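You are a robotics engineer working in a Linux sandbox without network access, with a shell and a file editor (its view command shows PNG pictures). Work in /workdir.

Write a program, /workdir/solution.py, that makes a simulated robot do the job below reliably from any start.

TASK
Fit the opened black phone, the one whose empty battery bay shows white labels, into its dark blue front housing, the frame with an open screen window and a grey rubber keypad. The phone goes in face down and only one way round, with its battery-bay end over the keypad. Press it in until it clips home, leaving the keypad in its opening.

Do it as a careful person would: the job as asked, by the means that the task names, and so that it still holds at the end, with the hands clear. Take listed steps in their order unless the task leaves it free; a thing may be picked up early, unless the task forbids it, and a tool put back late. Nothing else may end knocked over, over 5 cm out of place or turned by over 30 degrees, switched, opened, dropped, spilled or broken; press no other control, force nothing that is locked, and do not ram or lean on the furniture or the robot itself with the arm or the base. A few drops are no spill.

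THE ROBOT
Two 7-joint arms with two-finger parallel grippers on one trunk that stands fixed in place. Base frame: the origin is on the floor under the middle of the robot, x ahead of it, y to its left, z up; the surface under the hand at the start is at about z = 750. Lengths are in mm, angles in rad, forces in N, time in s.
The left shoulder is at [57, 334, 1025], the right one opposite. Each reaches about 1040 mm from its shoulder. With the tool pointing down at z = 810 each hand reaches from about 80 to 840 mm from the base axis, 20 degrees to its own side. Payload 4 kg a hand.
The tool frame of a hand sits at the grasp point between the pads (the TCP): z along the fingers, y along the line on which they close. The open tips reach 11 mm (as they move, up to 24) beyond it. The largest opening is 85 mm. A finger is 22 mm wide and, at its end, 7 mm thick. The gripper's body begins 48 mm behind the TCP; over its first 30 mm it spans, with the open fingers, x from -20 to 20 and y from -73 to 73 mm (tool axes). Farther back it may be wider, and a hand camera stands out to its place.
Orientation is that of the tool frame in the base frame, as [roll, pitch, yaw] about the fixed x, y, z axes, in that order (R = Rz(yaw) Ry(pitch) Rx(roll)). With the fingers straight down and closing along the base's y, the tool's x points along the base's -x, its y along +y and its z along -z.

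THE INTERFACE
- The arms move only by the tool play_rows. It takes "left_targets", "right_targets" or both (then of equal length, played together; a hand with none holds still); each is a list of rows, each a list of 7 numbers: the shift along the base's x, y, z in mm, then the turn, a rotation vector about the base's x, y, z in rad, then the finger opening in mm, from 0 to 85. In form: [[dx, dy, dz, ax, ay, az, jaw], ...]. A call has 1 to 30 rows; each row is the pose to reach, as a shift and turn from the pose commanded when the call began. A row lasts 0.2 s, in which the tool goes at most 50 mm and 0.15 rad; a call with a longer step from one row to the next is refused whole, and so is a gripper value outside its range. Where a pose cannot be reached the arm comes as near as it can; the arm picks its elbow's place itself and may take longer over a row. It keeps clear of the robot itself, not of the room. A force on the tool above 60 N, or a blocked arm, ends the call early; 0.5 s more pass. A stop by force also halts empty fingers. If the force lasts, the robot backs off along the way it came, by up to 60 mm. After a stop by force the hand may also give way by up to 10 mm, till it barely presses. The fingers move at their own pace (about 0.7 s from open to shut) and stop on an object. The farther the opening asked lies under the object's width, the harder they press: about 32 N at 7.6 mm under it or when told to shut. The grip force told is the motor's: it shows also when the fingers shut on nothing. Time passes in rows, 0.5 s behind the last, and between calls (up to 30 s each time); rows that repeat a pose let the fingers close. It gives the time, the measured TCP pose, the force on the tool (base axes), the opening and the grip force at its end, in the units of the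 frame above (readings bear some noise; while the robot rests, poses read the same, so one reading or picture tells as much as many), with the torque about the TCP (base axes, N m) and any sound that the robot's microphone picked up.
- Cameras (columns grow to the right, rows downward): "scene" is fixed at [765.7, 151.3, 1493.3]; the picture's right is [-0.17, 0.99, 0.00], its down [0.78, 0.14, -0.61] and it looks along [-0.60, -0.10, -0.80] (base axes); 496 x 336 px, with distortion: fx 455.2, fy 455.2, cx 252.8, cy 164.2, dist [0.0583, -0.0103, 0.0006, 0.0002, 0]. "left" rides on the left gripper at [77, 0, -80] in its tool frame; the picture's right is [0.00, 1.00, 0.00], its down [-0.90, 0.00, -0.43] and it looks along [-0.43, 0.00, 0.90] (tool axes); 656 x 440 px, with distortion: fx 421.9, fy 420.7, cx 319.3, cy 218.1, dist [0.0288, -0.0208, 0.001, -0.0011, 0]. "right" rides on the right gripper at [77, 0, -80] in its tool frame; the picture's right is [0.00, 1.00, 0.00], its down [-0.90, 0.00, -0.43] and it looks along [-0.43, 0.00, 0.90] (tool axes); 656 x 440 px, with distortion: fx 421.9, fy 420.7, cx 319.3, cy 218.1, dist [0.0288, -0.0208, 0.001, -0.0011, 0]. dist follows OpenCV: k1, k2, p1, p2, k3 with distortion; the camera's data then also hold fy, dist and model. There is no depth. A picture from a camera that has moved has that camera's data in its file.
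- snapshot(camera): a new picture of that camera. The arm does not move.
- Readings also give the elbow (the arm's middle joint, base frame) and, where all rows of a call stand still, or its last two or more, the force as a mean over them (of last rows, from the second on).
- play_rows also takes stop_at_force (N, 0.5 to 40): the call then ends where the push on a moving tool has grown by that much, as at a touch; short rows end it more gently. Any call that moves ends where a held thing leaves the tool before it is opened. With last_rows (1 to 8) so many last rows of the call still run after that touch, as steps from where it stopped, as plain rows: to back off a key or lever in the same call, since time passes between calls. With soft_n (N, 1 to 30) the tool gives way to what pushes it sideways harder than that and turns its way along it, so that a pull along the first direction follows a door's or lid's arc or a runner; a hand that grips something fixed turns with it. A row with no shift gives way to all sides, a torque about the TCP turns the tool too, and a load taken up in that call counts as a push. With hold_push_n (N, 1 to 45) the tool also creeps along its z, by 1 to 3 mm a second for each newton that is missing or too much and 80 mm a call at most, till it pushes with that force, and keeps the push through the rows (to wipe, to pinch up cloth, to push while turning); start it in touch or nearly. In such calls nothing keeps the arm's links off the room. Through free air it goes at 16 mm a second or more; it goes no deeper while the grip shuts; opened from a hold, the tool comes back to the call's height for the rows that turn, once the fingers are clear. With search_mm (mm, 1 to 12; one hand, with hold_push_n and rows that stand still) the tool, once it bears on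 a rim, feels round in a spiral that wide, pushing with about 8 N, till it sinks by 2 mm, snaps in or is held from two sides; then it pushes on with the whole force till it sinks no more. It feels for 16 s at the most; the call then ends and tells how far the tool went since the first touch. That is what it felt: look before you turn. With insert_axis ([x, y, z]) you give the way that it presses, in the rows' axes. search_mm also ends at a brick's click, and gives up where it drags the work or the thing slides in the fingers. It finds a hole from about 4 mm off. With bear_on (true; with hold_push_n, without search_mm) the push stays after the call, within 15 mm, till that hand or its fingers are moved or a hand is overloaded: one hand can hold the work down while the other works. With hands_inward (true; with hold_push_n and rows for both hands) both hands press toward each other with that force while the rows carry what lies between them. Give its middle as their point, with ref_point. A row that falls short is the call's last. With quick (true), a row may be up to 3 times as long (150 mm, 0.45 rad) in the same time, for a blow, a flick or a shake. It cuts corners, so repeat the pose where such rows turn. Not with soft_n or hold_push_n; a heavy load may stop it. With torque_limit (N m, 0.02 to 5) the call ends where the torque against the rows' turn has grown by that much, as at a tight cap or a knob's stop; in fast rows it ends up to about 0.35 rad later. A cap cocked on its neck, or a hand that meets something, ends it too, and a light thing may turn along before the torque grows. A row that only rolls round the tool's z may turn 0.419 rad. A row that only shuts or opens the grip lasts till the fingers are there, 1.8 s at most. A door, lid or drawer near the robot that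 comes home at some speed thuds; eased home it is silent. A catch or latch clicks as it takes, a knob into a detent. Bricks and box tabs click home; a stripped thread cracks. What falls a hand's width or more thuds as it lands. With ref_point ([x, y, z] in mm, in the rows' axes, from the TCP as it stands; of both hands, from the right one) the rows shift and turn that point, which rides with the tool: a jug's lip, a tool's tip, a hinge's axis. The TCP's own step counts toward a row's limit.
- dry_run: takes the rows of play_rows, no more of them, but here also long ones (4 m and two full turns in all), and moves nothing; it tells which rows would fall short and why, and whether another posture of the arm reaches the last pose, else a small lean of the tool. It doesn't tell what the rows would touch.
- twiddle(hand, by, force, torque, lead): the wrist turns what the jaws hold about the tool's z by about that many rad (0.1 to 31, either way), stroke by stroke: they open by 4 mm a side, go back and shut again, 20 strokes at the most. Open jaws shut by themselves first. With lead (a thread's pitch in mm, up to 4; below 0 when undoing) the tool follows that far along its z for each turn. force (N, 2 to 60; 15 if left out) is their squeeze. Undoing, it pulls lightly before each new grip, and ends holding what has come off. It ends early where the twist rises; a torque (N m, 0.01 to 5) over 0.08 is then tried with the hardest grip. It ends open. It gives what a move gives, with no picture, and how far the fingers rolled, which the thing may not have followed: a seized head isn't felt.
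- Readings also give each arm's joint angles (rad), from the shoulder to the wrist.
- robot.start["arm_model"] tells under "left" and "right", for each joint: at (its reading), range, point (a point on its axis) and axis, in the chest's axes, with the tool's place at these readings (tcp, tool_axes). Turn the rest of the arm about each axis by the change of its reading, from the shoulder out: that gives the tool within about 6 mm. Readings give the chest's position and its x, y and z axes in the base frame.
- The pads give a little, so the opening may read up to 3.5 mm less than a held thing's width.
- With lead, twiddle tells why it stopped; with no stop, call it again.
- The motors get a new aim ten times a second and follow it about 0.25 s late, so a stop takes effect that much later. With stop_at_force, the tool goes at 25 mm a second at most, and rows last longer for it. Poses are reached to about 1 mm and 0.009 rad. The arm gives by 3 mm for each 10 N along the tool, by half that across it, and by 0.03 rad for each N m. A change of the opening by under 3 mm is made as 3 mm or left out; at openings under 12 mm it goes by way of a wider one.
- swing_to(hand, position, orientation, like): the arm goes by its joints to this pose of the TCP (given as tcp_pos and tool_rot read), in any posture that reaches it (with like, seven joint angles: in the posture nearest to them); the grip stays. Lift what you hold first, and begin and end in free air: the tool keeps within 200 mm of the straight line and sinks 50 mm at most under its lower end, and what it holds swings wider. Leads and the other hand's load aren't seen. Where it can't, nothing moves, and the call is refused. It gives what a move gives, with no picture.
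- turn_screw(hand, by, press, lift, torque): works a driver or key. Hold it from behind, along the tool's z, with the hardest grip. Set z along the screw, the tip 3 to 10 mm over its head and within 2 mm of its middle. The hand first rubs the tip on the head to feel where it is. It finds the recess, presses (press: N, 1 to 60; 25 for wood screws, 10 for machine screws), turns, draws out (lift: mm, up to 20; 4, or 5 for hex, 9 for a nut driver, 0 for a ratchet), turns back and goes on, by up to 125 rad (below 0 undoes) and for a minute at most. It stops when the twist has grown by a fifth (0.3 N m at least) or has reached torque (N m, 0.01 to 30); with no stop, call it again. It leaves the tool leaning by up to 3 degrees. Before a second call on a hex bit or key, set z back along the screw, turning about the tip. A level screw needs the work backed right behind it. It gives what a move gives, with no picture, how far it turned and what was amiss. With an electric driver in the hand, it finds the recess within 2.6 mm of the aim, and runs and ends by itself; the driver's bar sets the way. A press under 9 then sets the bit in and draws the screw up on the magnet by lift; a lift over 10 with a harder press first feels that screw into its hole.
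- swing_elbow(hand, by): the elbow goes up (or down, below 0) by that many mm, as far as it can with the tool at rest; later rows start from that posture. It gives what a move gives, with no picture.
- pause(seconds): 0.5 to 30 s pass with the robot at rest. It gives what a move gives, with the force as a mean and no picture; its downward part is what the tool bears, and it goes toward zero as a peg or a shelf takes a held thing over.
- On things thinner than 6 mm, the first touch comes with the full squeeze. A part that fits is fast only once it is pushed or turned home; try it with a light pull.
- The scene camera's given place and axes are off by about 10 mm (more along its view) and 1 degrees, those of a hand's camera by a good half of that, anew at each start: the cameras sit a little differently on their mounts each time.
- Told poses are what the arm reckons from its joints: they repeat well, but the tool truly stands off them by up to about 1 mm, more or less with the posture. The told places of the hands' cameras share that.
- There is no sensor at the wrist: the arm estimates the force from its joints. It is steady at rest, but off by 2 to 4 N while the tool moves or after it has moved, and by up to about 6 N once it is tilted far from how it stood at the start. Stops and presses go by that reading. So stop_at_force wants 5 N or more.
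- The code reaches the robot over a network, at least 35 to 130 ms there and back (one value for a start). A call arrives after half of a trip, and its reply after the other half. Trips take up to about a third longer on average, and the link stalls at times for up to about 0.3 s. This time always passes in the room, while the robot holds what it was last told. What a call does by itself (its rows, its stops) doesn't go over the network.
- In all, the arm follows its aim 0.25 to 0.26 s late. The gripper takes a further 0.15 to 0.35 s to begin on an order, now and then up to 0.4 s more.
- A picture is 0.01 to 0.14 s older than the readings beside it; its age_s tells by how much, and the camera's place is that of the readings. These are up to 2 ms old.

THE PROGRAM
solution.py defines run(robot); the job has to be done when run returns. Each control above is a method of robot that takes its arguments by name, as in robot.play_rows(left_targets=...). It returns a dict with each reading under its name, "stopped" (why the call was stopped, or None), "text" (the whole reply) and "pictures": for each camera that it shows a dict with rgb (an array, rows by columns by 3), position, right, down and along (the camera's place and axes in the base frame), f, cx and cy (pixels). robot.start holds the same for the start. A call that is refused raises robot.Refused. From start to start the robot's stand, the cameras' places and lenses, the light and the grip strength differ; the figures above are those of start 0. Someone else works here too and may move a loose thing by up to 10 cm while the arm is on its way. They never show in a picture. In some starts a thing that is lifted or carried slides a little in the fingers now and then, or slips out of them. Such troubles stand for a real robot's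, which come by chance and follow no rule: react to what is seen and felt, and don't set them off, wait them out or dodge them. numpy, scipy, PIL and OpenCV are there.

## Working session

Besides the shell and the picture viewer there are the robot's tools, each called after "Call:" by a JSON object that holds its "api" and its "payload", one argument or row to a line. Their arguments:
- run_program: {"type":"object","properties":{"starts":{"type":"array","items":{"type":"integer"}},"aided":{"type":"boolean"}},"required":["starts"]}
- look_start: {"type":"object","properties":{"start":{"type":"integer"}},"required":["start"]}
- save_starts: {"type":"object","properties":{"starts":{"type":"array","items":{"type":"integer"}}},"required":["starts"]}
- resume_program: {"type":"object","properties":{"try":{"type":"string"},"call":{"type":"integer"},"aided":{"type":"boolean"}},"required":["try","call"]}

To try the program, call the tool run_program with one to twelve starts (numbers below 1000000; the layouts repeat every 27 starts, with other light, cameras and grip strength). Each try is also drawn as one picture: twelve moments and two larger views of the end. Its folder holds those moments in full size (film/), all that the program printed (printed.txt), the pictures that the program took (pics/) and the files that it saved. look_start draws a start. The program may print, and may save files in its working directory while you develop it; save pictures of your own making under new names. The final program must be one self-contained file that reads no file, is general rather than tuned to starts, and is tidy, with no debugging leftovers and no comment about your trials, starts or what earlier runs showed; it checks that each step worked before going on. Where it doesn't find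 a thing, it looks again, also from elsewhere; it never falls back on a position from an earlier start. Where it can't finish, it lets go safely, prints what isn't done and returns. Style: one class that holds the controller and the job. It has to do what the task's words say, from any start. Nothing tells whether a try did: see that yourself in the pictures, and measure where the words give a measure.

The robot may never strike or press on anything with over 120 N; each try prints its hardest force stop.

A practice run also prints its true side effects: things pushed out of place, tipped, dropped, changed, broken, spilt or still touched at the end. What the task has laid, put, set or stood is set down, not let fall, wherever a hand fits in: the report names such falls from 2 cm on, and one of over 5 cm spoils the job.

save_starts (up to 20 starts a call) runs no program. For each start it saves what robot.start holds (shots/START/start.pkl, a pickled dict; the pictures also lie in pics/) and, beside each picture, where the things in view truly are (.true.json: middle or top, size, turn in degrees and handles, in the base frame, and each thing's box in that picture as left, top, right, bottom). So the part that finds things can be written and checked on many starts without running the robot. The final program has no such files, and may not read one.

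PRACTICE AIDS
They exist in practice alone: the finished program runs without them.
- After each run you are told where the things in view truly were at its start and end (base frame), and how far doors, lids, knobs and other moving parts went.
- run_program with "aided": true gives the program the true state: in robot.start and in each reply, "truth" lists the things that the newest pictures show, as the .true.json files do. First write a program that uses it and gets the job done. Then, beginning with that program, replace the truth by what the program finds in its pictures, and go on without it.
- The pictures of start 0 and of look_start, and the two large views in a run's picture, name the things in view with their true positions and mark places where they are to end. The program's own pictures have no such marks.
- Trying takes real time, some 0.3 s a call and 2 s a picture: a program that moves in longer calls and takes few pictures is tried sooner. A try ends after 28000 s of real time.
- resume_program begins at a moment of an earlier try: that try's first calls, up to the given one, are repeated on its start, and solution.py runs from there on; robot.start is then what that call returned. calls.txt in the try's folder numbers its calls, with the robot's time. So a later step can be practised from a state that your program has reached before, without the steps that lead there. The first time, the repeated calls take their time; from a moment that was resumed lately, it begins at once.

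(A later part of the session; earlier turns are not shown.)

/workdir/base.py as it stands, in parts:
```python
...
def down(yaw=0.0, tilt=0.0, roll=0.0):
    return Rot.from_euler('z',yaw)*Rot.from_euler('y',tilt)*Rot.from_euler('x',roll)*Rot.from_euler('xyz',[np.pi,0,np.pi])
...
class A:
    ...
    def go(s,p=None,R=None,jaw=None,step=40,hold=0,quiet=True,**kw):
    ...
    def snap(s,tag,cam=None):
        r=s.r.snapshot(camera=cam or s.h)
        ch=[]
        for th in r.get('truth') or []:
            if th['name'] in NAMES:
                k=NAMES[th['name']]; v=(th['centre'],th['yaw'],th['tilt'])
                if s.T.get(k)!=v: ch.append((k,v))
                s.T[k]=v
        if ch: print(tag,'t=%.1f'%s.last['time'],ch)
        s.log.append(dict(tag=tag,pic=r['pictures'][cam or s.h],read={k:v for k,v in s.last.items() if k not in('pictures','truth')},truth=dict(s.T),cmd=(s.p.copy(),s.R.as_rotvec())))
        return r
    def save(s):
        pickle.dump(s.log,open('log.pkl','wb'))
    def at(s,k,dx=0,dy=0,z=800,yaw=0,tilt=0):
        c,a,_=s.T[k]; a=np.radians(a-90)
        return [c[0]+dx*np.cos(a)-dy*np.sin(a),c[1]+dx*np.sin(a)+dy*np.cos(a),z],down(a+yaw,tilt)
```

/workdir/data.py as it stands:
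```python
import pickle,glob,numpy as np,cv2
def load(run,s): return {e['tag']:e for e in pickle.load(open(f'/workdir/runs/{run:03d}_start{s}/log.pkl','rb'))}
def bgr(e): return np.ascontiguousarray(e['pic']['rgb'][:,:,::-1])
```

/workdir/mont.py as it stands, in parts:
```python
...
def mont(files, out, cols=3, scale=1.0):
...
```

View /workdir/tmp/m.png

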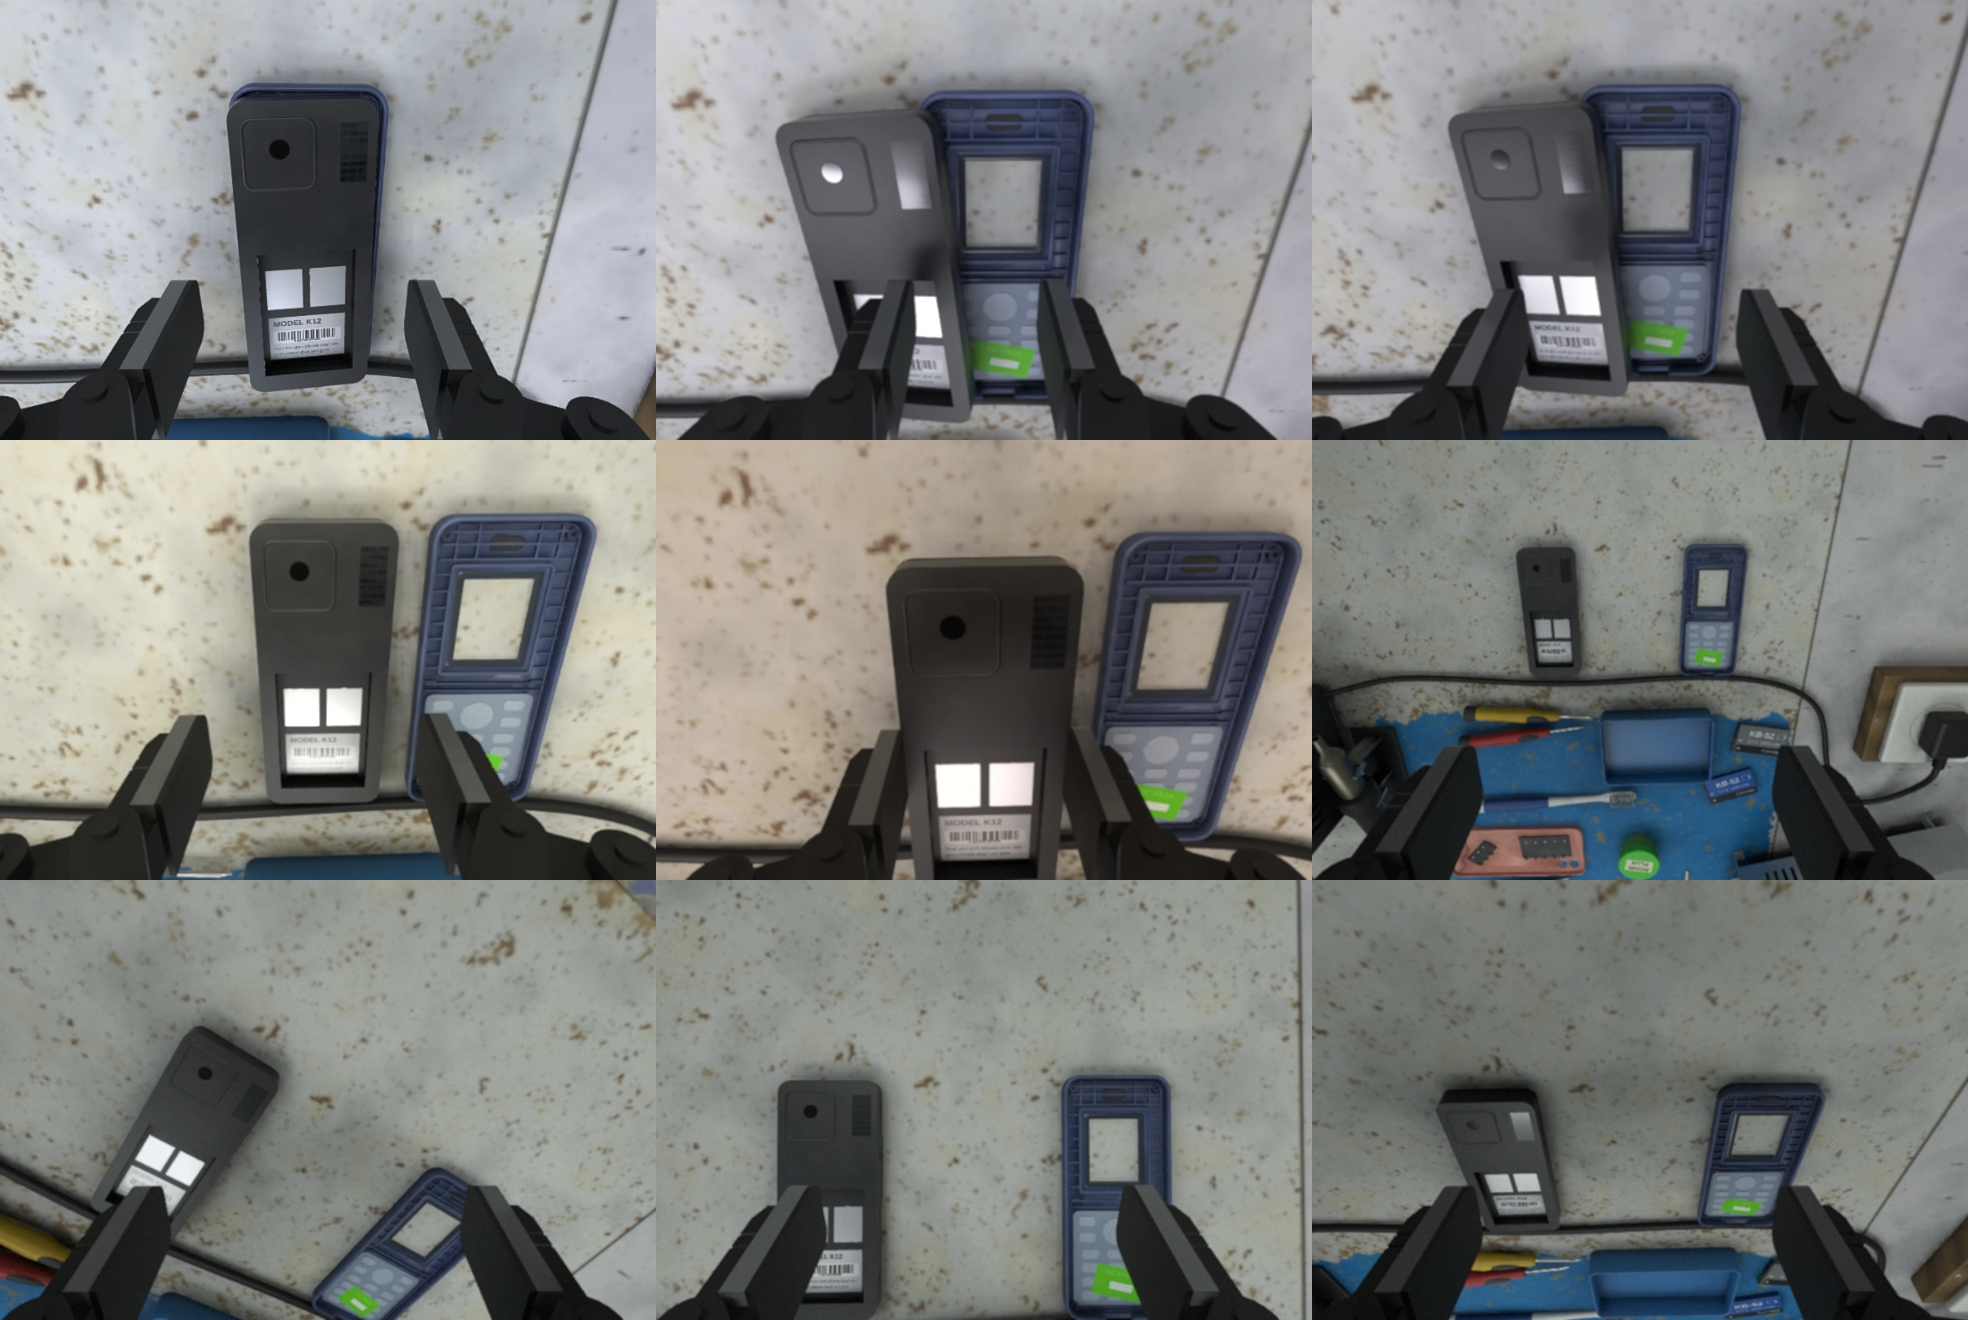

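```bash
cd /workdir; cat > vis.py <<'E'
import numpy as np, cv2
from scipy.optimize import least_squares
from scipy.spatial.transform import Rotation

def pose(shift=(0,0,0), turn=(0,0,0)):
    T=np.eye(4); T[:3,:3]=Rotation.from_rotvec(turn).as_matrix(); T[:3,3]=shift; return T
def apply(T,p): return p@T[:3,:3].T+T[:3,3]
def make_view(pic):
    T=np.eye(4); T[:3,:3]=Rotation.from_matrix(np.array([pic['right'],pic['down'],pic['along']]).T).as_matrix(); T[:3,3]=pic['position']
    K=np.array([[pic['f'],0,pic['cx']],[0,pic.get('fy',pic['f']),pic['cy']],[0,0,1.]])
    return dict(rgb=pic['rgb'].astype(np.float32),told=T,cam=T,K=K,dist=np.array(pic.get('dist',np.zeros(5)),float))
def project(v,p):
    q=(p-v['cam'][:3,3])@v['cam'][:3,:3]
    z=np.maximum(q[...,2],1.); x=q[...,0]/z; y=q[...,1]/z
    r=np.minimum(x*x+y*y,1.5); k1,k2,p1,p2,k3=v['dist']; g=1+r*(k1+r*(k2+r*k3))
    u=x*g+2*p1*x*y+p2*(r+2*x*x); w=y*g+p1*(r+2*y*y)+2*p2*x*y
    return np.stack([u,w],-1)*np.diag(v['K'])[:2]+v['K'][:2,2]
def sample(img,px,border=cv2.BORDER_REPLICATE):
    px=px.astype(np.float32)
    return cv2.remap(img,px[...,0],px[...,1],cv2.INTER_LINEAR,borderMode=border)
def ground(lo,hi,z,cell):
    x,y=np.meshgrid(np.arange(lo[0],hi[0],cell),np.arange(lo[1],hi[1],cell),indexing='ij')
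    return np.stack([x,y,np.full_like(x,z)],-1)

def bench_texture(v,grid):
    grey=v['rgb'].mean(2)
    smooth=cv2.medianBlur(grey.astype(np.uint8),15)
    pale=cv2.erode((smooth>0.6*np.percentile(smooth,80)).astype(np.uint8),np.ones((9,9),np.uint8),borderValue=0)
    px=project(v,grid)
    flat=np.log(sample(grey,px)+5)
    return cv2.GaussianBlur(flat,(0,0),0.8)-cv2.GaussianBlur(flat,(0,0),4), sample(pale,px,cv2.BORDER_CONSTANT)>0

def match_patches(a,b,reach,half=14):
    (ia,ma),(ib,mb)=a,b
    ok=cv2.erode((ma&mb).astype(np.uint8),np.ones((2*half+1,)*2,np.uint8),borderValue=0)
    m=half+reach; out=[]
    for r in range(m,ia.shape[0]-m,half):
        for c in range(m,ia.shape[1]-m,half):
            if not ok[r,c]: continue
            s=cv2.matchTemplate(ib[r-m:r+m+1,c-m:c+m+1],ia[r-half:r+half+1,c-half:c+half+1],cv2.TM_CCOEFF_NORMED)
            i,j=np.unravel_index(s.argmax(),s.shape)
            if s[i,j]>0.7 and 0<i<2*reach and 0<j<2*reach:
                out.append([r,c,r+i-reach+peak(*s[i-1:i+2,j]),c+j-reach+peak(*s[i,j-1:j+2])])
    return np.array(out).reshape(-1,4)
def peak(a,b,c): return 0.5*(a-c)/np.minimum(a-2*b+c,-1e-9)

def calibrate(views,centre,zprior=1.0,verbose=False):
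    x=np.zeros(7); cell=0.8
    for reach in (24,4):
        z=750+x[6]; lo=np.array(centre[:2])-[190,190]; grid=ground(lo,lo+[300,380],z,cell)
        for v in views: v['cam']=v['told']@pose(x[:3],x[3:6])
        tex=[bench_texture(v,grid) for v in views]
        pairs=[]
        for i in range(len(views)):
            for j in range(i+1,len(views)):
                m=match_patches(tex[i],tex[j],reach)
                if len(m)<8: continue
                rays=[apply(np.linalg.inv(views[k]['cam']),np.c_[lo+cell*mm,np.full(len(m),z)]) for k,mm in ((i,m[:,:2]),(j,m[:,2:]))]
                pairs.append((i,j,*rays))
        def hit(k,rays,x):
            T=views[k]['told']@pose(x[:3],x[3:6]); d=rays@T[:3,:3].T
            return T[:2,3]+d[:,:2]*((750+x[6]-T[2,3])/d[:,2:])
        def res(x):
            return np.concatenate([((hit(i,a,x)-hit(j,b,x))/np.sqrt(len(a))).ravel()/0.3 for i,j,a,b in pairs]+[x/[8,8,8,.02,.02,.02,zprior]])
        def raw(x): return np.concatenate([np.linalg.norm(hit(i,a,x)-hit(j,b,x),axis=1) for i,j,a,b in pairs])
        for cut in (None,3,1.5):
            if cut:
                new=[]
                for i,j,a,b in pairs:
                    k=np.linalg.norm(hit(i,a,x)-hit(j,b,x),axis=1)<cut
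                    if k.sum()>5: new.append((i,j,a[k],b[k]))
                pairs=new
            x=least_squares(res,x,x_scale=[1,1,1,.005,.005,.005,1]).x
        if verbose: print('  ',[len(p[2]) for p in pairs],np.round(x[:3],2),np.round(np.degrees(x[3:6]),2),round(x[6],2),'rms',np.sqrt((raw(x)**2).mean()).round(2))
    return pose(x[:3],x[3:6]),750+x[6]
E
cat > t1.py <<'E'
from data import *; from vis import *; import time
out={}
for s in (1,2,3,4,5,8,9,12,16,20):
    d=load(8,s); c=(np.array(d['c0']['truth']['P'][0])+d['c0']['truth']['H'][0])/2
    print(s); t=time.time()
    vs=[make_view(d[t]['pic']) for t in ('c0','c1','c2','c3','c4')]
    out[s]=calibrate(vs,c,100,True)
    print(time.time()-t)
E
python3 t1.py
```

```text
1
   [153, 149, 199, 178, 128, 166, 146, 161, 152, 182] [-0.97  1.22  2.43] [-0.06  0.48  0.2 ] -1.57 rms 0.18
   [145, 147, 190, 182, 122, 157, 143, 155, 139, 173] [-0.99  1.23  2.44] [-0.05  0.48  0.2 ] -1.55 rms 0.17
1.1589808464050293
2
   [158, 164, 212, 197, 129, 172, 154, 177, 164, 199] [-0.51 -4.07 -5.77] [-0.47  0.19  0.16] -1.68 rms 0.28
   [175, 180, 229, 227, 143, 189, 171, 190, 177, 216] [-0.48 -4.05 -5.8 ] [-0.47  0.18  0.17] -1.67 rms 0.27
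1.3366293907165527
3
   [122, 117, 172, 140, 100, 151, 117, 142, 121, 167] [ 1.05  1.06 -2.87] [-0.68  0.15  0.02] -0.81 rms 0.33
   [128, 125, 172, 156, 107, 153, 131, 157, 133, 180] [ 1.13  0.98 -2.98] [-0.69  0.13  0.05] -0.84 rms 0.31
1.0157465934753418
4
   [159, 157, 204, 186, 130, 173, 151, 174, 160, 185] [ 0.2  -3.27  3.47] [-0.07 -0.07  0.48] -3.05 rms 0.39
   [160, 156, 204, 209, 133, 162, 161, 160, 161, 192] [ 0.24 -3.3   3.45] [-0.08 -0.08  0.49] -3.05 rms 0.39
1.4868204593658447
5
   [164, 155, 206, 194, 128, 173, 155, 167, 159, 194] [ 8.26  1.28 -8.73] [-0.1  -0.86  0.62] -0.95 rms 0.52
   [177, 172, 232, 224, 139, 182, 173, 177, 174, 212] [ 8.31  1.29 -8.69] [-0.1  -0.87  0.64] -0.96 rms 0.51
1.241267442703247
8
   [150, 154, 194, 125, 132, 165, 138, 167, 121, 176] [-0.3   3.97 14.87] [ 0.74  0.29 -0.6 ] -2.56 rms 0.84
   [128, 126, 165, 111, 114, 142, 125, 139, 107, 154] [-0.52  4.11 15.12] [ 0.77  0.34 -0.64] -2.54 rms 0.84
0.9966650009155273
9
   [160, 162, 209, 195, 128, 176, 158, 176, 161, 199] [-2.67 -2.18 -1.26] [0.19 0.23 0.54] -0.62 rms 0.26
   [167, 170, 225, 215, 137, 181, 165, 175, 163, 200] [-2.69 -2.13 -1.23] [0.2  0.24 0.54] -0.6 rms 0.24
1.133002519607544
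12
   [160, 162, 207, 197, 133, 173, 157, 174, 163, 196] [-0.09  0.31 -0.38] [ 0.46 -0.11  0.14] -1.94 rms 0.18
   [164, 166, 212, 209, 133, 170, 158, 171, 160, 189] [-0.02  0.3  -0.37] [ 0.46 -0.12  0.15] -1.94 rms 0.17
1.1059770584106445
16
   [161, 169, 219, 201, 132, 174, 156, 181, 166, 202] [ 1.83 -0.68 -7.26] [ 0.53 -0.1   0.17] -1.6 rms 0.2
   [172, 175, 233, 219, 144, 189, 166, 189, 175, 213] [ 1.81 -0.7  -7.23] [ 0.52 -0.1   0.17] -1.6 rms 0.18
1.0973684787750244
20
   [152, 138, 201, 178, 114, 165, 142, 151, 136, 182] [ 1.93  2.63 -3.89] [-0.13 -0.11  0.2 ] -1.62 rms 0.28
   [157, 160, 222, 200, 124, 167, 154, 163, 158, 200] [ 1.96  2.6  -3.92] [-0.14 -0.12  0.22] -1.63 rms 0.26
1.0803563594818115
```

```bash
cd /workdir; cat > t2.py <<'E'
from data import *; from vis import *; import time
np.set_printoptions(precision=2,suppress=True,linewidth=200)
def run(views,centre):
    M,z=calibrate(views,centre,100)
    cell=0.8; lo=np.array(centre[:2])-[190,190]; grid=ground(lo,lo+[300,380],z,cell)
    for v in views: v['cam']=v['told']@M
    tex=[bench_texture(v,grid) for v in views]; pairs=[]
    for i in range(len(views)):
        for j in range(i+1,len(views)):
            m=match_patches(tex[i],tex[j],4)
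            if len(m)<8: continue
            rays=[apply(np.linalg.inv(views[k]['cam']),np.c_[lo+cell*mm,np.full(len(m),z)]) for k,mm in ((i,m[:,:2]),(j,m[:,2:]))]
            pairs.append((i,j,*[r/r[:,2:] for r in rays]))
    n=len(views)
    def hit(k,rays,x):
        T=views[k]['told']@pose(x[:3],x[3:6]); r=rays*[1+x[7],1+x[7],1]+[x[8],x[9],0]
        T=T@pose(x[10+6*k:13+6*k],x[13+6*k:16+6*k])
        d=r@T[:3,:3].T
        return T[:2,3]+d[:,:2]*((750+x[6]-T[2,3])/d[:,2:])
    def raw(x): return np.concatenate([(hit(i,a,x)-hit(j,b,x)).ravel() for i,j,a,b in pairs])
    for name,sf,sc,sp in (('plain',1e-6,1e-6,1e-4),('f',.05,1e-6,1e-4),('f,c',.05,.02,1e-4),('perview',1e-6,1e-6,1),('perview f',.05,1e-6,1)):
        sig=np.r_[20,20,20,.05,.05,.05,10,sf,sc,sc,np.tile([.3,.3,.3,.001,.001,.001],n)*sp]
        r=least_squares(lambda u:np.r_[raw(u*sig)/0.3,u],np.zeros(len(sig)),loss='soft_l1')
        x=r.x*sig
        print('  %10s'%name,x[:3],np.degrees(x[3:6]),'z %.2f f %.4f'%(x[6],x[7]),x[8:10]*421,'rms %.3f'%np.sqrt((raw(x)**2).mean()), 'pv',x[10:].reshape(-1,6)[:,:3].std().round(2),(1000*x[10:].reshape(-1,6)[:,3:].std()).round(2))
for s in (1,4,5,8,12):
    d=load(8,s); c=(np.array(d['c0']['truth']['P'][0])+d['c0']['truth']['H'][0])/2
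    print(s)
    run([make_view(d[t]['pic']) for t in ('c0','c1','c2','c3','c4')],c)
E
python3 t2.py
```

```text
1
       plain [-1.06  1.2   2.47] [-0.06  0.49  0.19] z -1.56 f 0.0000 [0. 0.] rms 0.121 pv 0.0 0.0
           f [-1.06  1.15  3.05] [-0.07  0.5   0.18] z -1.54 f 0.0032 [0. 0.] rms 0.117 pv 0.0 0.0
         f,c [-1.25  1.03  2.9 ] [0.04 0.32 0.17] z -1.54 f 0.0033 [1.75 1.04] rms 0.105 pv 0.0 0.0
     perview [-1.2   1.4   2.98] [-0.04  0.52  0.05] z -1.33 f 0.0000 [0. 0.] rms 0.034 pv 0.08 0.27
   perview f [-1.2  1.4  3. ] [-0.04  0.52  0.05] z -1.36 f 0.0002 [0. 0.] rms 0.034 pv 0.08 0.26
4
       plain [ 0.1  -3.24  3.5 ] [-0.07 -0.04  0.47] z -3.02 f -0.0000 [-0. -0.] rms 0.274 pv 0.0 0.0
           f [ 0.1  -3.23  3.34] [-0.07 -0.04  0.47] z -3.03 f -0.0009 [-0. -0.] rms 0.274 pv 0.0 0.0
         f,c [ 0.14 -3.16  3.37] [-0.12 -0.02  0.48] z -3.03 f -0.0010 [-0.24 -0.48] rms 0.273 pv 0.0 0.0
     perview [ 1.71 -3.19  2.69] [-0.09 -0.36  0.89] z -2.58 f 0.0000 [0. 0.] rms 0.043 pv 0.12 0.48
   perview f [ 1.71 -3.22  2.75] [-0.09 -0.36  0.89] z -2.67 f 0.0008 [0. 0.] rms 0.043 pv 0.12 0.47
5
       plain [ 8.52  1.31 -8.55] [-0.1  -0.92  0.63] z -0.96 f -0.0000 [-0. -0.] rms 0.363 pv 0.0 0.0
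           f [ 8.5   1.34 -8.92] [-0.1  -0.91  0.63] z -0.97 f -0.0019 [-0. -0.] rms 0.363 pv 0.0 0.0
         f,c [ 8.62  1.68 -8.76] [-0.28 -0.85  0.64] z -0.97 f -0.0029 [-0.78 -2.01] rms 0.360 pv 0.0 0.0
     perview [ 6.62  0.98 -9.43] [-0.11 -0.51  0.12] z -1.05 f -0.0000 [0. 0.] rms 0.048 pv 0.23 0.43
   perview f [ 6.62  1.   -9.47] [-0.11 -0.51  0.12] z -0.99 f -0.0005 [0. 0.] rms 0.048 pv 0.23 0.42
8
       plain [-0.86  3.68 14.34] [ 0.68  0.43 -0.68] z -2.50 f 0.0000 [ 0. -0.] rms 0.660 pv 0.0 0.0
           f [-0.8   3.57 15.78] [ 0.65  0.41 -0.66] z -2.43 f 0.0082 [ 0. -0.] rms 0.657 pv 0.0 0.0
         f,c [-1.02  4.72 16.55] [ 0.03  0.26 -0.7 ] z -2.35 f 0.0080 [ 1.69 -6.99] rms 0.650 pv 0.0 0.0
     perview [ 0.66  1.16 13.35] [ 0.21  0.04 -0.49] z -2.97 f -0.0000 [0. 0.] rms 0.056 pv 0.38 0.93
   perview f [ 0.66  1.16 13.34] [ 0.21  0.04 -0.49] z -2.96 f -0.0001 [0. 0.] rms 0.056 pv 0.38 0.94
12
       plain [-0.01  0.34 -0.45] [ 0.47 -0.13  0.17] z -1.92 f -0.0000 [0. 0.] rms 0.122 pv 0.0 0.0
           f [-0.01  0.35 -0.5 ] [ 0.47 -0.13  0.17] z -1.92 f -0.0003 [0. 0.] rms 0.122 pv 0.0 0.0
         f,c [-0.17  0.32 -0.54] [ 0.48 -0.24  0.15] z -1.92 f -0.0003 [1.25 0.1 ] rms 0.116 pv 0.0 0.0
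     perview [-0.23  0.37 -0.96] [ 0.42 -0.09  0.08] z -1.57 f -0.0000 [0. 0.] rms 0.048 pv 0.08 0.33
   perview f [-0.23  0.38 -0.99] [ 0.42 -0.09  0.08] z -1.53 f -0.0003 [0. 0.] rms 0.048 pv 0.09 0.33
```

```bash
cd /workdir; cat > t2.py <<'E'
from data import *; from vis import *; import time
np.set_printoptions(precision=2,suppress=True,linewidth=200)
def run(views,centre):
    M,z=calibrate(views[:5],centre,100)
    cell=0.8; lo=np.array(centre[:2])-[190,190]; grid=ground(lo,lo+[300,380],z,cell)
    for v in views: v['cam']=v['told']@M
    tex=[bench_texture(v,grid) for v in views]; pairs=[]
    for i in range(len(views)):
        for j in range(i+1,len(views)):
            m=match_patches(tex[i],tex[j],6)[::2]
            if len(m)<8: continue
            rays=[apply(np.linalg.inv(views[k]['cam']),np.c_[lo+cell*mm,np.full(len(m),z)]) for k,mm in ((i,m[:,:2]),(j,m[:,2:]))]
            pairs.append((i,j,*[r/r[:,2:] for r in rays]))
    n=len(views)
    def raw(x):
        Ts=[pose(-centre*[1,1,0]-[0,0,750])@views[k]['told']@pose(x[:3],x[3:6]) for k in range(n)]
        Ts=[pose((0,0,-x[6]),x[7:10])@pose(x[10+6*k:13+6*k])@T@pose((0,0,0),x[13+6*k:16+6*k]) for k,T in enumerate(Ts)]
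        def hit(k,r):
            T=Ts[k]; d=r@T[:3,:3].T
            return T[:2,3]+d[:,:2]*((-T[2,3])/d[:,2:])
        return np.concatenate([(hit(i,a)-hit(j,b)).ravel() for i,j,a,b in pairs])
    for name,st,sp in (('plain',1e-6,1e-4),('tilt',.02,1e-4),('perview',.02,1)):
        sig=np.r_[20,20,20,.05,.05,.05,10,st,st,1e-6,np.tile([.3,.3,.3,.001,.001,.001],n)*sp]
        r=least_squares(lambda u:np.r_[raw(u*sig)/0.2,u],np.zeros(len(sig)),loss='soft_l1')
        x=r.x*sig
        print('  %10s'%name,x[:3],np.degrees(x[3:6]),'z %.2f'%x[6],np.degrees(x[7:9]),'rms %.3f'%np.sqrt((raw(x)**2).mean()))
    print(np.c_[x[10:].reshape(-1,6)[:,:3],1000*x[10:].reshape(-1,6)[:,3:]].T)
for s in (1,4,5,8):
    d=load(8,s); c=(np.array(d['c0']['truth']['P'][0])+d['c0']['truth']['H'][0])/2
    print(s,[d[t]['pic']['age_s'] for t in ('c0','c1','c2','c3','c4')])
    run([make_view(d[t]['pic']) for t in ('c0','c1','c2','c3','c4','H850','H810','P850','P810')],c)
E
python3 t2.py
```

```text
1 [0.038, 0.044, 0.037, 0.022, 0.023]
       plain [-1.04  1.67  4.12] [-0.    0.47  0.01] z -1.48 [0. 0.] rms 0.204
        tilt [-1.03  1.63  4.08] [-0.01  0.47  0.01] z -1.43 [0.01 0.05] rms 0.204
     perview [-1.17  1.48  3.98] [-0.03  0.5   0.02] z -1.27 [ 0.02 -0.01] rms 0.059
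[[-0.05  0.18  0.1   0.01 -0.04  0.05  0.01 -0.25 -0.04]
 [ 0.07  0.03 -0.29 -0.08 -0.06  0.04  0.12 -0.03  0.15]
 [-0.12  0.07 -0.    0.22 -0.05  0.22 -0.14 -0.08 -0.06]
 [ 0.12  0.21 -0.23  0.72 -0.37 -0.28  0.29 -0.08 -0.28]
 [-0.1   0.1  -0.43 -0.05  0.11  0.11  0.01  0.26 -0.02]
 [ 0.23 -0.48 -0.    0.08  0.17 -0.02  0.13  0.14 -0.31]]
4 [0.026, 0.029, 0.032, 0.046, 0.038]
       plain [ 1.75 -3.17  3.89] [-0.08 -0.41  0.93] z -2.98 [ 0. -0.] rms 0.305
        tilt [ 1.78 -3.16  3.9 ] [-0.07 -0.42  0.92] z -3.00 [ 0.04 -0.02] rms 0.304
     perview [ 1.81 -3.02  3.61] [-0.05 -0.42  0.91] z -2.52 [ 0.03 -0.03] rms 0.069
[[ 0.06  0.06  0.07  0.09  0.06 -0.16 -0.13 -0.1   0.03]
 [-0.02  0.15 -0.07  0.18 -0.21  0.16 -0.08 -0.17  0.06]
 [-0.24  0.16 -0.21  0.25  0.02  0.32 -0.   -0.12 -0.1 ]
 [-0.01  0.28 -0.25  0.89 -0.81  0.92 -0.01 -0.22 -0.59]
 [ 0.11  0.18 -0.23  1.32 -0.41  0.06 -0.76 -0.18  0.25]
 [-0.37 -0.36  0.17 -0.18  0.35 -0.03 -0.2   0.48  0.15]]
5 [0.115, 0.098, 0.11, 0.122, 0.114]
       plain [ 6.6   1.44 -8.23] [-0.08 -0.5   0.22] z -0.92 [0. 0.] rms 0.494
        tilt [ 6.74  1.36 -8.27] [-0.1  -0.54  0.18] z -0.77 [0.15 0.13] rms 0.486
     perview [ 6.57  1.15 -8.25] [-0.06 -0.58  0.08] z -1.11 [ 0.08 -0.05] rms 0.068
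[[ 0.13 -0.01  0.02  0.12  0.09 -0.31 -0.03  0.02 -0.12]
 [ 0.24  0.25 -0.08 -0.49  0.22 -0.55  0.45 -0.34  0.02]
 [-0.35 -0.17 -0.07  0.49 -0.08  0.34  0.1   0.13 -0.23]
 [-0.1   0.42 -0.45 -0.04 -0.05  1.4   0.13 -1.16  0.02]
 [-0.23  0.58 -0.36 -0.43  0.7  -0.74  0.4   0.44 -0.32]
 [ 0.06 -0.25  0.33  0.09  0.89 -1.13 -0.37  0.1   0.12]]
8 [0.093, 0.07, 0.08, 0.091, 0.078]
       plain [ 1.31  1.85 12.04] [ 0.29 -0.1  -0.21] z -2.73 [-0. -0.] rms 0.635
        tilt [ 1.25  1.96 12.08] [ 0.32 -0.08 -0.21] z -2.83 [-0.09 -0.22] rms 0.636
     perview [ 0.97  1.68 10.9 ] [ 0.21 -0.06 -0.4 ] z -1.65 [0.08 0.  ] rms 0.070
[[-0.21 -0.14 -0.12  0.24  1.62 -0.31  0.03  0.01  0.1 ]
 [ 0.26  0.04  0.03 -0.47 -0.42 -0.1   0.66 -0.09  0.16]
 [-0.18 -0.06 -0.31  0.   -0.03  0.04  0.41  0.08  0.1 ]
 [-0.17  0.58 -0.78  0.08  0.65  0.93 -0.31 -1.11  0.02]
 [-0.32  0.64 -0.88  0.77 -1.28  0.04  0.04  0.88 -0.14]
 [-0.87 -0.63  0.27 -0.33  2.22 -0.38  0.32  0.37  0.02]]
```

```bash
cd /workdir; cat base.py > solution.py; cat >> solution.py <<'E'
def run(robot):
    l=A(robot,'left'); l.go([430,430,1050])
    a=A(robot,'right')
    a.go([a.p[0]-30,a.p[1]+20,1020],down())
    a.go([370,20,1020],down()); a.snap('survey')
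    m=(np.array(a.T['P'][0])+a.T['H'][0])/2
    def series(tag):
        a.snap(tag+'_0')
        for k in (1,2,3):
            a.last=robot.pause(seconds=0.5); a.snap(tag+'_%d'%k)
    a.go([m[0]-50,m[1],900],down()); series('c0')
    a.go([m[0]-60,m[1]-30,850],down(0.6)); series('c1')
    a.go([m[0]-60,m[1]+30,850],down(-0.6)); series('c2')
    a.go([m[0]-10,m[1],850],down(0,0.45)); series('c3')
    a.go([m[0]-90,m[1],850],down(0,-0.3)); series('c4')
    a.go(*a.at('H',0,0,810)); series('H810')
    a.go(*a.at('P',0,0,810)); series('P810')
    a.go(*a.at('H',0,0,800)); a.last=robot.pause(seconds=1); a.snap('s')
    rng=np.random.default_rng(0)
    for k in range(16):
        a.go(a.p+np.r_[rng.normal(0,0.6,2),-0.5*(k>7)],hold=2); a.snap('s%d'%k)
    a.save()
E
```

```text
(no output)
```

Call:
{"api": "run_program", "payload": {
  "starts": [8],
  "aided": true
}}

```text
start 8: the program ran to its end; ended at 65 s after 95 calls; force stops 0; side effects: none; picture: runs/009_start8/film.png
truly, at the start (base frame, mm): phone front housing middle [410.0, 90.0, 754.0], turned 90.0 degrees; hot air station middle [545.0, -316.0, 817.0], turned -90.0 degrees; hot air heat knob middle [469.0, -302.0, 808.0], turned to -0.0 degrees (shut -120.0, open 120.0); hot air handpiece middle [584.0, -238.0, 795.0], turned -180.0 degrees; hot air switch middle [474.0, -345.0, 807.0], turned to 12.0 degrees (shut 12.0, open -12.0); red screwdriver middle [536.0, -88.0, 756.0], turned 98.0 degrees; hot air cradle middle [593.0, -238.0, 780.0], turned 90.0 degrees; yellow screwdriver middle [513.0, -78.0, 756.0], turned 87.0 degrees; hot air station plug middle [510.0, 300.0, 783.0], turned 90.0 degrees; grey phone battery middle [545.0, 150.0, 753.0], turned 172.0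 degrees; hot air station flex middle [513.0, 68.0, 757.0]; board brush middle [625.0, -70.0, 758.0], turned 94.0 degrees; blue phone battery middle [605.0, 125.0, 753.0], turned -160.0 degrees; rubber keypad middle [441.0, 90.0, 751.0], turned 90.0 degrees; opened keypad phone middle [410.0, -50.0, 756.0], turned 90.0 degrees; cream socket adaptor middle [739.0, 183.0, 841.0], turned 80.0 degrees
truly, at the end (base frame, mm): phone front housing middle [410.0, 90.0, 754.0], turned 90.0 degrees; rubber keypad middle [441.0, 90.0, 751.0], turned 90.0 degrees; hot air station flex middle [513.0, 68.0, 757.0]; opened keypad phone middle [410.0, -50.0, 756.0], turned 90.0 degrees; parts tray middle [550.0, 45.0, 759.0], turned 92.0 degrees; grey phone battery middle [545.0, 150.0, 753.0], turned 172.0 degrees; blue phone battery middle [605.0, 125.0, 753.0], turned -160.0 degrees; yellow screwdriver middle [513.0, -78.0, 756.0], turned 87.0 degrees; hot air station plug middle [510.0, 300.0, 783.0], turned 90.0 degrees; red screwdriver middle [536.0, -88.0, 756.0], turned 98.0 degrees; charging hub plug middle [510.0, 397.0, 783.0], turned 90.0 degrees; board brush middle [625.0, -70.0, 758.0], turned 94.0 degrees; green flux lid middle [698.0, 28.0, 771.0], turned -100.0 degrees; board shield middle [695.0, -80.0, 752.0], turned 93.0 degrees; cream socket adaptor middle [739.0, 183.0, 841.0], turned 80.0 degrees; cracked phone shell middle [702.0, -115.0, 753.0], turned 91.0 degrees
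truly, parts that move: hot air heat knob turns from -120 (shut) to 120 (open) degrees: -0 at the start, -0 to -0 on the way, -0 at the end; hot air switch turns from 12 (shut) to -12 (open) degrees: 12 at the start, 12 to 12 on the way, 12 at the end
survey t=5.5 [('H', ([410.0, 90.0, 754.0], 90.0, 0)), ('P', ([410.0, -50.0, 756.0], 90.0, 1)), ('K', ([441.0, 90.0, 751.0], 90.0, 0))]
```

```bash
cd /workdir; cat > t3.py <<'E'
from data import *; from vis import *
np.set_printoptions(precision=2,suppress=True,linewidth=200)
d=load(9,8)
def shift(a,b):
    g=[cv2.cvtColor(e['pic']['rgb'],cv2.COLOR_RGB2GRAY)[20:270,100:556].astype(np.float32) for e in (a,b)]
    W=np.eye(2,3,dtype=np.float32); cv2.findTransformECC(g[0],g[1],W,cv2.MOTION_TRANSLATION); return W[::-1,2]
for t in ('c0','c1','c2','c3','c4','H810','P810'):
    r=d[t+'_3']
    print(t,*['| %s %s %s'%(d[t+'_%d'%k]['pic']['position']-r['pic']['position'],np.array(d[t+'_%d'%k]['read']['right_tcp_pos'])-r['read']['right_tcp_pos'],shift(r,d[t+'_%d'%k])) for k in range(3)])
p=d['s']
for k in range(16):
    e=d['s%d'%k]
    print('cmd',e['cmd'][0]-p['cmd'][0],'tcp',np.array(e['read']['right_tcp_pos'])-p['read']['right_tcp_pos'],'cam',e['pic']['position']-p['pic']['position'],'img',-shift(p,e)/3.2,'err',np.array(e['read']['right_tcp_pos'])-e['cmd'][0],e['read']['right_tool_rot']); p=e
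E
python3 t3.py; sed -i 's/^for s in (1,4,5,8):/for s in (8,):/; s/d=load(8,s);/d={k[:-2]:v for k,v in load(9,s).items() if k.endswith("_2")};/; s/,.H850.,/,/; s/,.P850.,/,/' t2.py; python3 t2.py
```

```text
c0 | [-0.2  0.3 -0.3] [-0.3  0.3 -0.4] [ 0.97 -0.24] | [0.  0.  0.1] [0. 0. 0.] [-0.1  -0.04] | [ 0.  -0.1  0. ] [0. 0. 0.] [0.04 0.02]
c1 | [ 0.1 -0.3 -0.1] [ 0.1 -0.2 -0.1] [0.07 0.32] | [0. 0. 0.] [0.1 0.  0. ] [-0.04  0.05] | [0. 0. 0.] [0.1 0.  0. ] [-0.02  0.03]
c2 | [ 0.   0.6 -0.2] [-0.1  0.1 -0.3] [0.26 0.35] | [0.  0.  0.1] [0. 0. 0.] [-0.07 -0.1 ] | [0. 0. 0.] [ 0.   0.  -0.1] [0.05 0.01]
c3 | [ 0.2 -0.5 -0.1] [0.  0.  0.1] [ 0.76 -0.8 ] | [0.  0.  0.1] [0.1 0.  0.1] [-0.08 -0.03] | [0. 0. 0.] [0. 0. 0.] [0.01 0.05]
c4 | [-0.3 -0.1  0.2] [ 0.  -0.2  0.2] [-0.64  0.79] | [0. 0. 0.] [0. 0. 0.] [0.13 0.03] | [0.  0.  0.1] [0. 0. 0.] [-0.02 -0.03]
H810 | [0.4 0.2 0.2] [0.4 0.  0.1] [-0.71 -0.14] | [0.  0.  0.1] [0.  0.  0.1] [-0.08 -0.04] | [0. 0. 0.] [0. 0. 0.] [ 0.02 -0.03]
P810 | [ 0.  -0.6  0. ] [-0.3 -0.5 -0.1] [0.7  0.33] | [0. 0. 0.] [ 0.   0.  -0.1] [ 0.16 -0.01] | [0. 0. 0.] [0. 0. 0.] [-0.1   0.02]
cmd [ 0.08 -0.08  0.  ] tcp [-0.9  0.7 -0.1] cam [-0.8  0.7  0.2] img [-0.93  0.63] err [-0.28 -0.02 -0.1 ] [-3.14, -0.002, 3.138]
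cmd [0.38 0.06 0.  ] tcp [0.1 0.  0.1] cam [0.1 0.  0.1] img [ 0.04 -0.04] err [-0.56 -0.08  0.  ] [-3.14, -0.002, 3.138]
cmd [-0.32  0.22  0.  ] tcp [ 0.   0.  -0.1] cam [ 0.   0.  -0.1] img [-0.03  0.01] err [-0.24 -0.3  -0.1 ] [-3.14, -0.002, 3.138]
cmd [0.78 0.57 0.  ] tcp [1.4 0.2 0.1] cam [ 1.3  0.3 -0.1] img [1.53 0.29] err [ 0.38 -0.67  0.  ] [-3.14, -0.002, 3.138]
cmd [-0.42 -0.76  0.  ] tcp [-0.6 -1.  -0.1] cam [-0.6 -0.9  0. ] img [-0.62 -0.84] err [ 0.2  -0.91 -0.1 ] [-3.14, 0.0, 3.138]
cmd [-0.37  0.02  0.  ] tcp [-0.1  0.1 -0.1] cam [-0.1  0.  -0.1] img [-0.12  0.01] err [ 0.48 -0.83 -0.2 ] [-3.14, -0.002, 3.138]
cmd [-1.4  -0.13  0.  ] tcp [-1.8 -0.1  0.2] cam [-1.5 -0.1  0.1] img [-1.66 -0.11] err [ 0.07 -0.8   0.  ] [-3.14, 0.0, 3.138]
cmd [-0.75 -0.44  0.  ] tcp [-0.8  0.6  0.2] cam [-0.8  0.6  0.1] img [-0.99  0.6 ] err [0.02 0.24 0.2 ] [-3.14, -0.002, 3.138]
cmd [-0.33 -0.19 -0.5 ] tcp [-0.4 -0.9 -0.1] cam [-0.5 -1.   0.2] img [-0.5  -0.86] err [-0.06 -0.47  0.6 ] [-3.14, 0.0, 3.138]
cmd [ 0.25  0.63 -0.5 ] tcp [ 0.4  0.9 -1.1] cam [ 0.5  1.1 -1.3] img [0.24 0.89] err [ 0.1 -0.2  0. ] [-3.14, -0.002, 3.138]
cmd [-0.08  0.82 -0.5 ] tcp [0.1 0.  0.1] cam [0.  0.1 0.1] img [0.06 0.03] err [ 0.27 -1.02  0.6 ] [-3.14, -0.002, 3.138]
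cmd [-0.4   0.21 -0.5 ] tcp [-0.8  0.5 -1.1] cam [-1.1  0.3 -1. ] img [-1.28  0.61] err [-0.13 -0.73  0.  ] [-3.14, -0.002, 3.138]
cmd [ 0.54  0.06 -0.5 ] tcp [ 0.6  0.5 -0.8] cam [ 0.8  0.4 -1. ] img [0.25 0.47] err [-0.07 -0.29 -0.3 ] [-3.14, -0.002, 3.138]
cmd [-0.45 -0.55 -0.5 ] tcp [-0.8 -0.9  0.2] cam [-0.6 -0.7  0.3] img [-0.5  -0.84] err [-0.42 -0.63  0.4 ] [-3.14, 0.0, 3.138]
cmd [-0.27  0.13 -0.5 ] tcp [-0.1  0.1 -1.1] cam [-0.1  0.  -1.1] img [-0.43  0.01] err [-0.25 -0.67 -0.2 ] [-3.14, -0.002, 3.138]
cmd [-0.61 -0.13 -0.5 ] tcp [0.1 0.1 0.1] cam [0.  0.1 0.1] img [0.07 0.07] err [ 0.46 -0.44  0.4 ] [-3.14, -0.002, 3.138]
8 [0.077, 0.061, 0.069, 0.077, 0.081]
       plain [ 1.63  1.61 11.19] [ 0.1  -0.09 -0.37] z -1.73 [-0.  0.] rms 0.129
        tilt [ 1.63  1.55 11.15] [ 0.08 -0.09 -0.36] z -1.63 [-0.01  0.1 ] rms 0.126
     perview [ 1.42  1.9  11.05] [ 0.18 -0.04 -0.35] z -1.67 [0.04 0.  ] rms 0.044
[[ 0.05 -0.03  0.01  0.02  0.01 -0.01 -0.04]
 [-0.07  0.09  0.02 -0.13 -0.12  0.06  0.16]
 [-0.02 -0.01  0.    0.1   0.02  0.07 -0.18]
 [-0.39  0.3   0.07 -0.05 -0.18  0.25  0.  ]
 [ 0.17  0.12  0.18 -0.13 -0.11  0.12 -0.37]
 [ 0.07  0.14 -0.09  0.2  -0.24 -0.14  0.06]]
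```

```bash
cd /workdir; cat > t4.py <<'E'
from data import *; from vis import *; from mont import mont
d=load(8,1); c=(np.array(d['c0']['truth']['P'][0])+d['c0']['truth']['H'][0])/2
vs=[make_view(d[t]['pic']) for t in ('c0','c1','c2','c3','c4','H850','H810','P850','P810')]
M,z=calibrate(vs,c,100,True)
ims=[]
for t,k,h in (('P795','P',10.5),('P795','P',5.5),('H810','H',6.5),('H810','H',1.5)):
    v=make_view(d[t]['pic']); v['cam']=v['told']@M
    o=np.array(d[t]['truth'][k][0][:2])
    g=ground(o-[65,32],o+[65,32],z+h,1/7)
    im=sample(v['rgb'],project(v,g)); im=(255*(im/255)**0.7).astype(np.uint8)[:,:,::-1].copy()
    for x in range(-60,61,10):
        cv2.line(im,(0,(x+65)*7),(14,(x+65)*7),(0,0,255)); cv2.putText(im,str(x),(15,(x+65)*7+4),0,0.35,(0,0,255))
    for y in range(-30,31,10): cv2.line(im,((y+32)*7,0),((y+32)*7,14),(0,0,255))
    ims.append(im)
mont(ims,'tmp/m.png',4)
E
python3 t4.py
```

```text
   [153, 149, 199, 178, 89, 62, 97, 67, 128, 166, 146, 53, 34, 83, 60, 161, 152, 83, 59, 53, 34, 182, 75, 51, 70, 51, 76, 54, 72, 49, 65, 52, 34, 33, 28, 70] [-0.93  1.61  4.12] [-0.03  0.45  0.01] -1.43 rms 0.3
   [137, 141, 183, 177, 106, 72, 98, 66, 120, 155, 138, 50, 35, 79, 60, 149, 142, 81, 59, 47, 31, 170, 72, 54, 66, 48, 82, 60, 72, 51, 73, 53, 35, 35, 30, 77] [-0.9   1.59  4.12] [-0.04  0.43  0.01] -1.43 rms 0.28
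```

View /workdir/tmp/m.png

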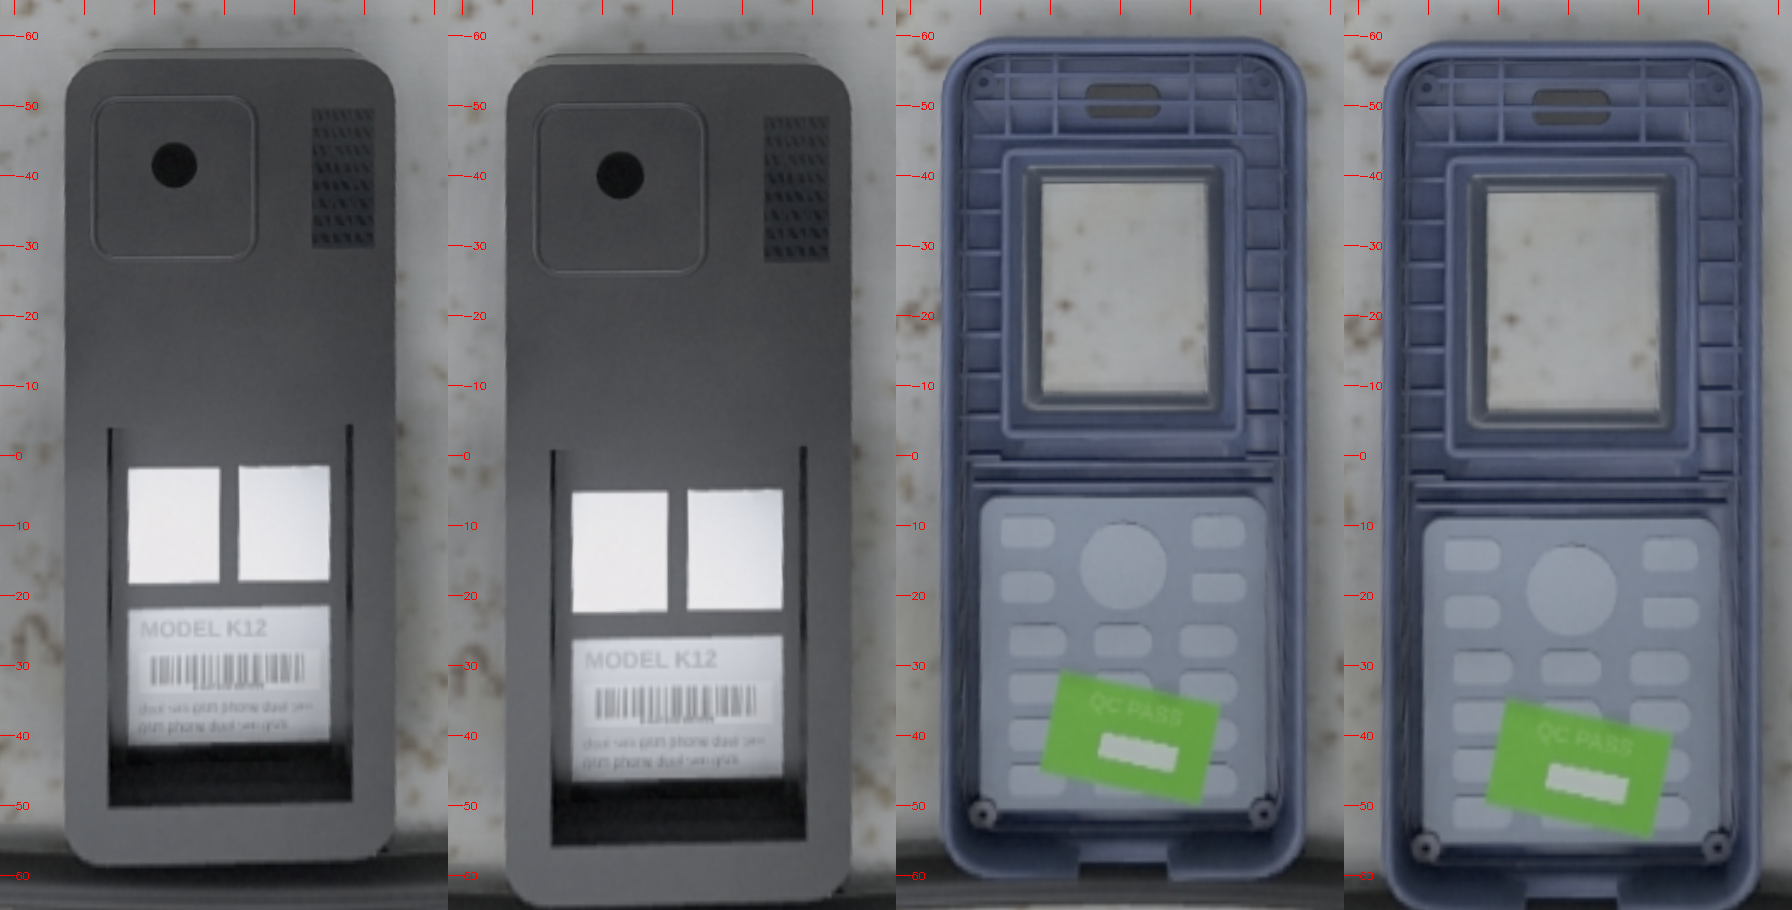

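```bash
cd /workdir; cat base.py > solution.py; cat >> solution.py <<'E'
def run(robot):
    l=A(robot,'left'); l.go([430,430,1050])
    a=A(robot,'right')
    def see(tag):
        a.last=robot.pause(seconds=0.5); a.snap(tag)
    a.go([a.p[0]-30,a.p[1]+20,1020],down())
    a.go([370,20,1020],down()); see('survey')
    m=(np.array(a.T['P'][0])+a.T['H'][0])/2
    a.go([m[0]-50,m[1],900],down()); see('c0')
    a.go([m[0]-60,m[1]-30,850],down(0.6)); see('c1')
    a.go([m[0]-60,m[1]+30,850],down(-0.6)); see('c2')
    a.go([m[0]-10,m[1],850],down(0,0.45)); see('c3')
    a.go([m[0]-90,m[1],850],down(0,-0.3)); see('c4')
    a.go([m[0],m[1],785],down(),jaw=47,hold=2); see('mid')
    a.go(a.p-[0,0,20],step=2,stop_at_force=6); a.last=robot.pause(seconds=0.5); print('TOUCH',a.last['right_tcp_pos'],a.last['right_contact_force']); a.snap('table')
    a.go([m[0],m[1],810],jaw=85)
    for k in 'HP':
        for n,(dx,dy,z,yaw,tilt) in enumerate([(0,0,810,0,0),(40,0,810,0,.45),(-40,0,810,0,-.2),(0,50,810,0,0),(0,-50,810,0,0),(-10,20,820,1.2,0),(-10,-20,820,-1.2,0),(0,0,850,0,0)]):
            a.go(*a.at(k,dx,dy,z,yaw,tilt)); see(k+str(n))
    a.go(*a.at('P',0,0,795),jaw=62,hold=2); see('P795')
    a.go(*a.at('P',0,0,778),step=10); see('P778')
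    a.go(jaw=37,hold=5); see('grip')
    L=a.go(a.p+[0,0,18],step=10); see('lift')
    if not L['stopped']:
        L=a.go(*a.at('H',0,-65,796),step=20); see('beside')
    if not L['stopped']:
        L=a.go(*a.at('H',0,0,796),step=20); see('over')
    rng=np.random.default_rng(int(a.T['H'][0][1]))
    for k in range(22):
        if a.last['right_grip_width']<44: break
        dx,dy=rng.uniform(-2,2,2)*([1,.2] if k%3==0 else [.2,1] if k%3==1 else [.5,.5])
        a.go(*a.at('H',dx,dy,788,rng.uniform(-.02,.02)*(k%3==2)),step=10); see('h%d'%k)
        a.go(a.p-[0,0,5.5],step=2); see('d%d'%k)
        a.go(a.p+[0,0,5.5],step=3)
    a.go(*a.at('H',0,0,788)); a.go(a.p-[0,0,6],step=2); a.go(jaw=62,hold=3)
    a.go([a.p[0],a.p[1],810]); see('after')
    a.save()
E
sed -i 's/        if ch: print/        if ch and tag[0] not in "hd": print/' solution.py
```

```text
(no output)
```

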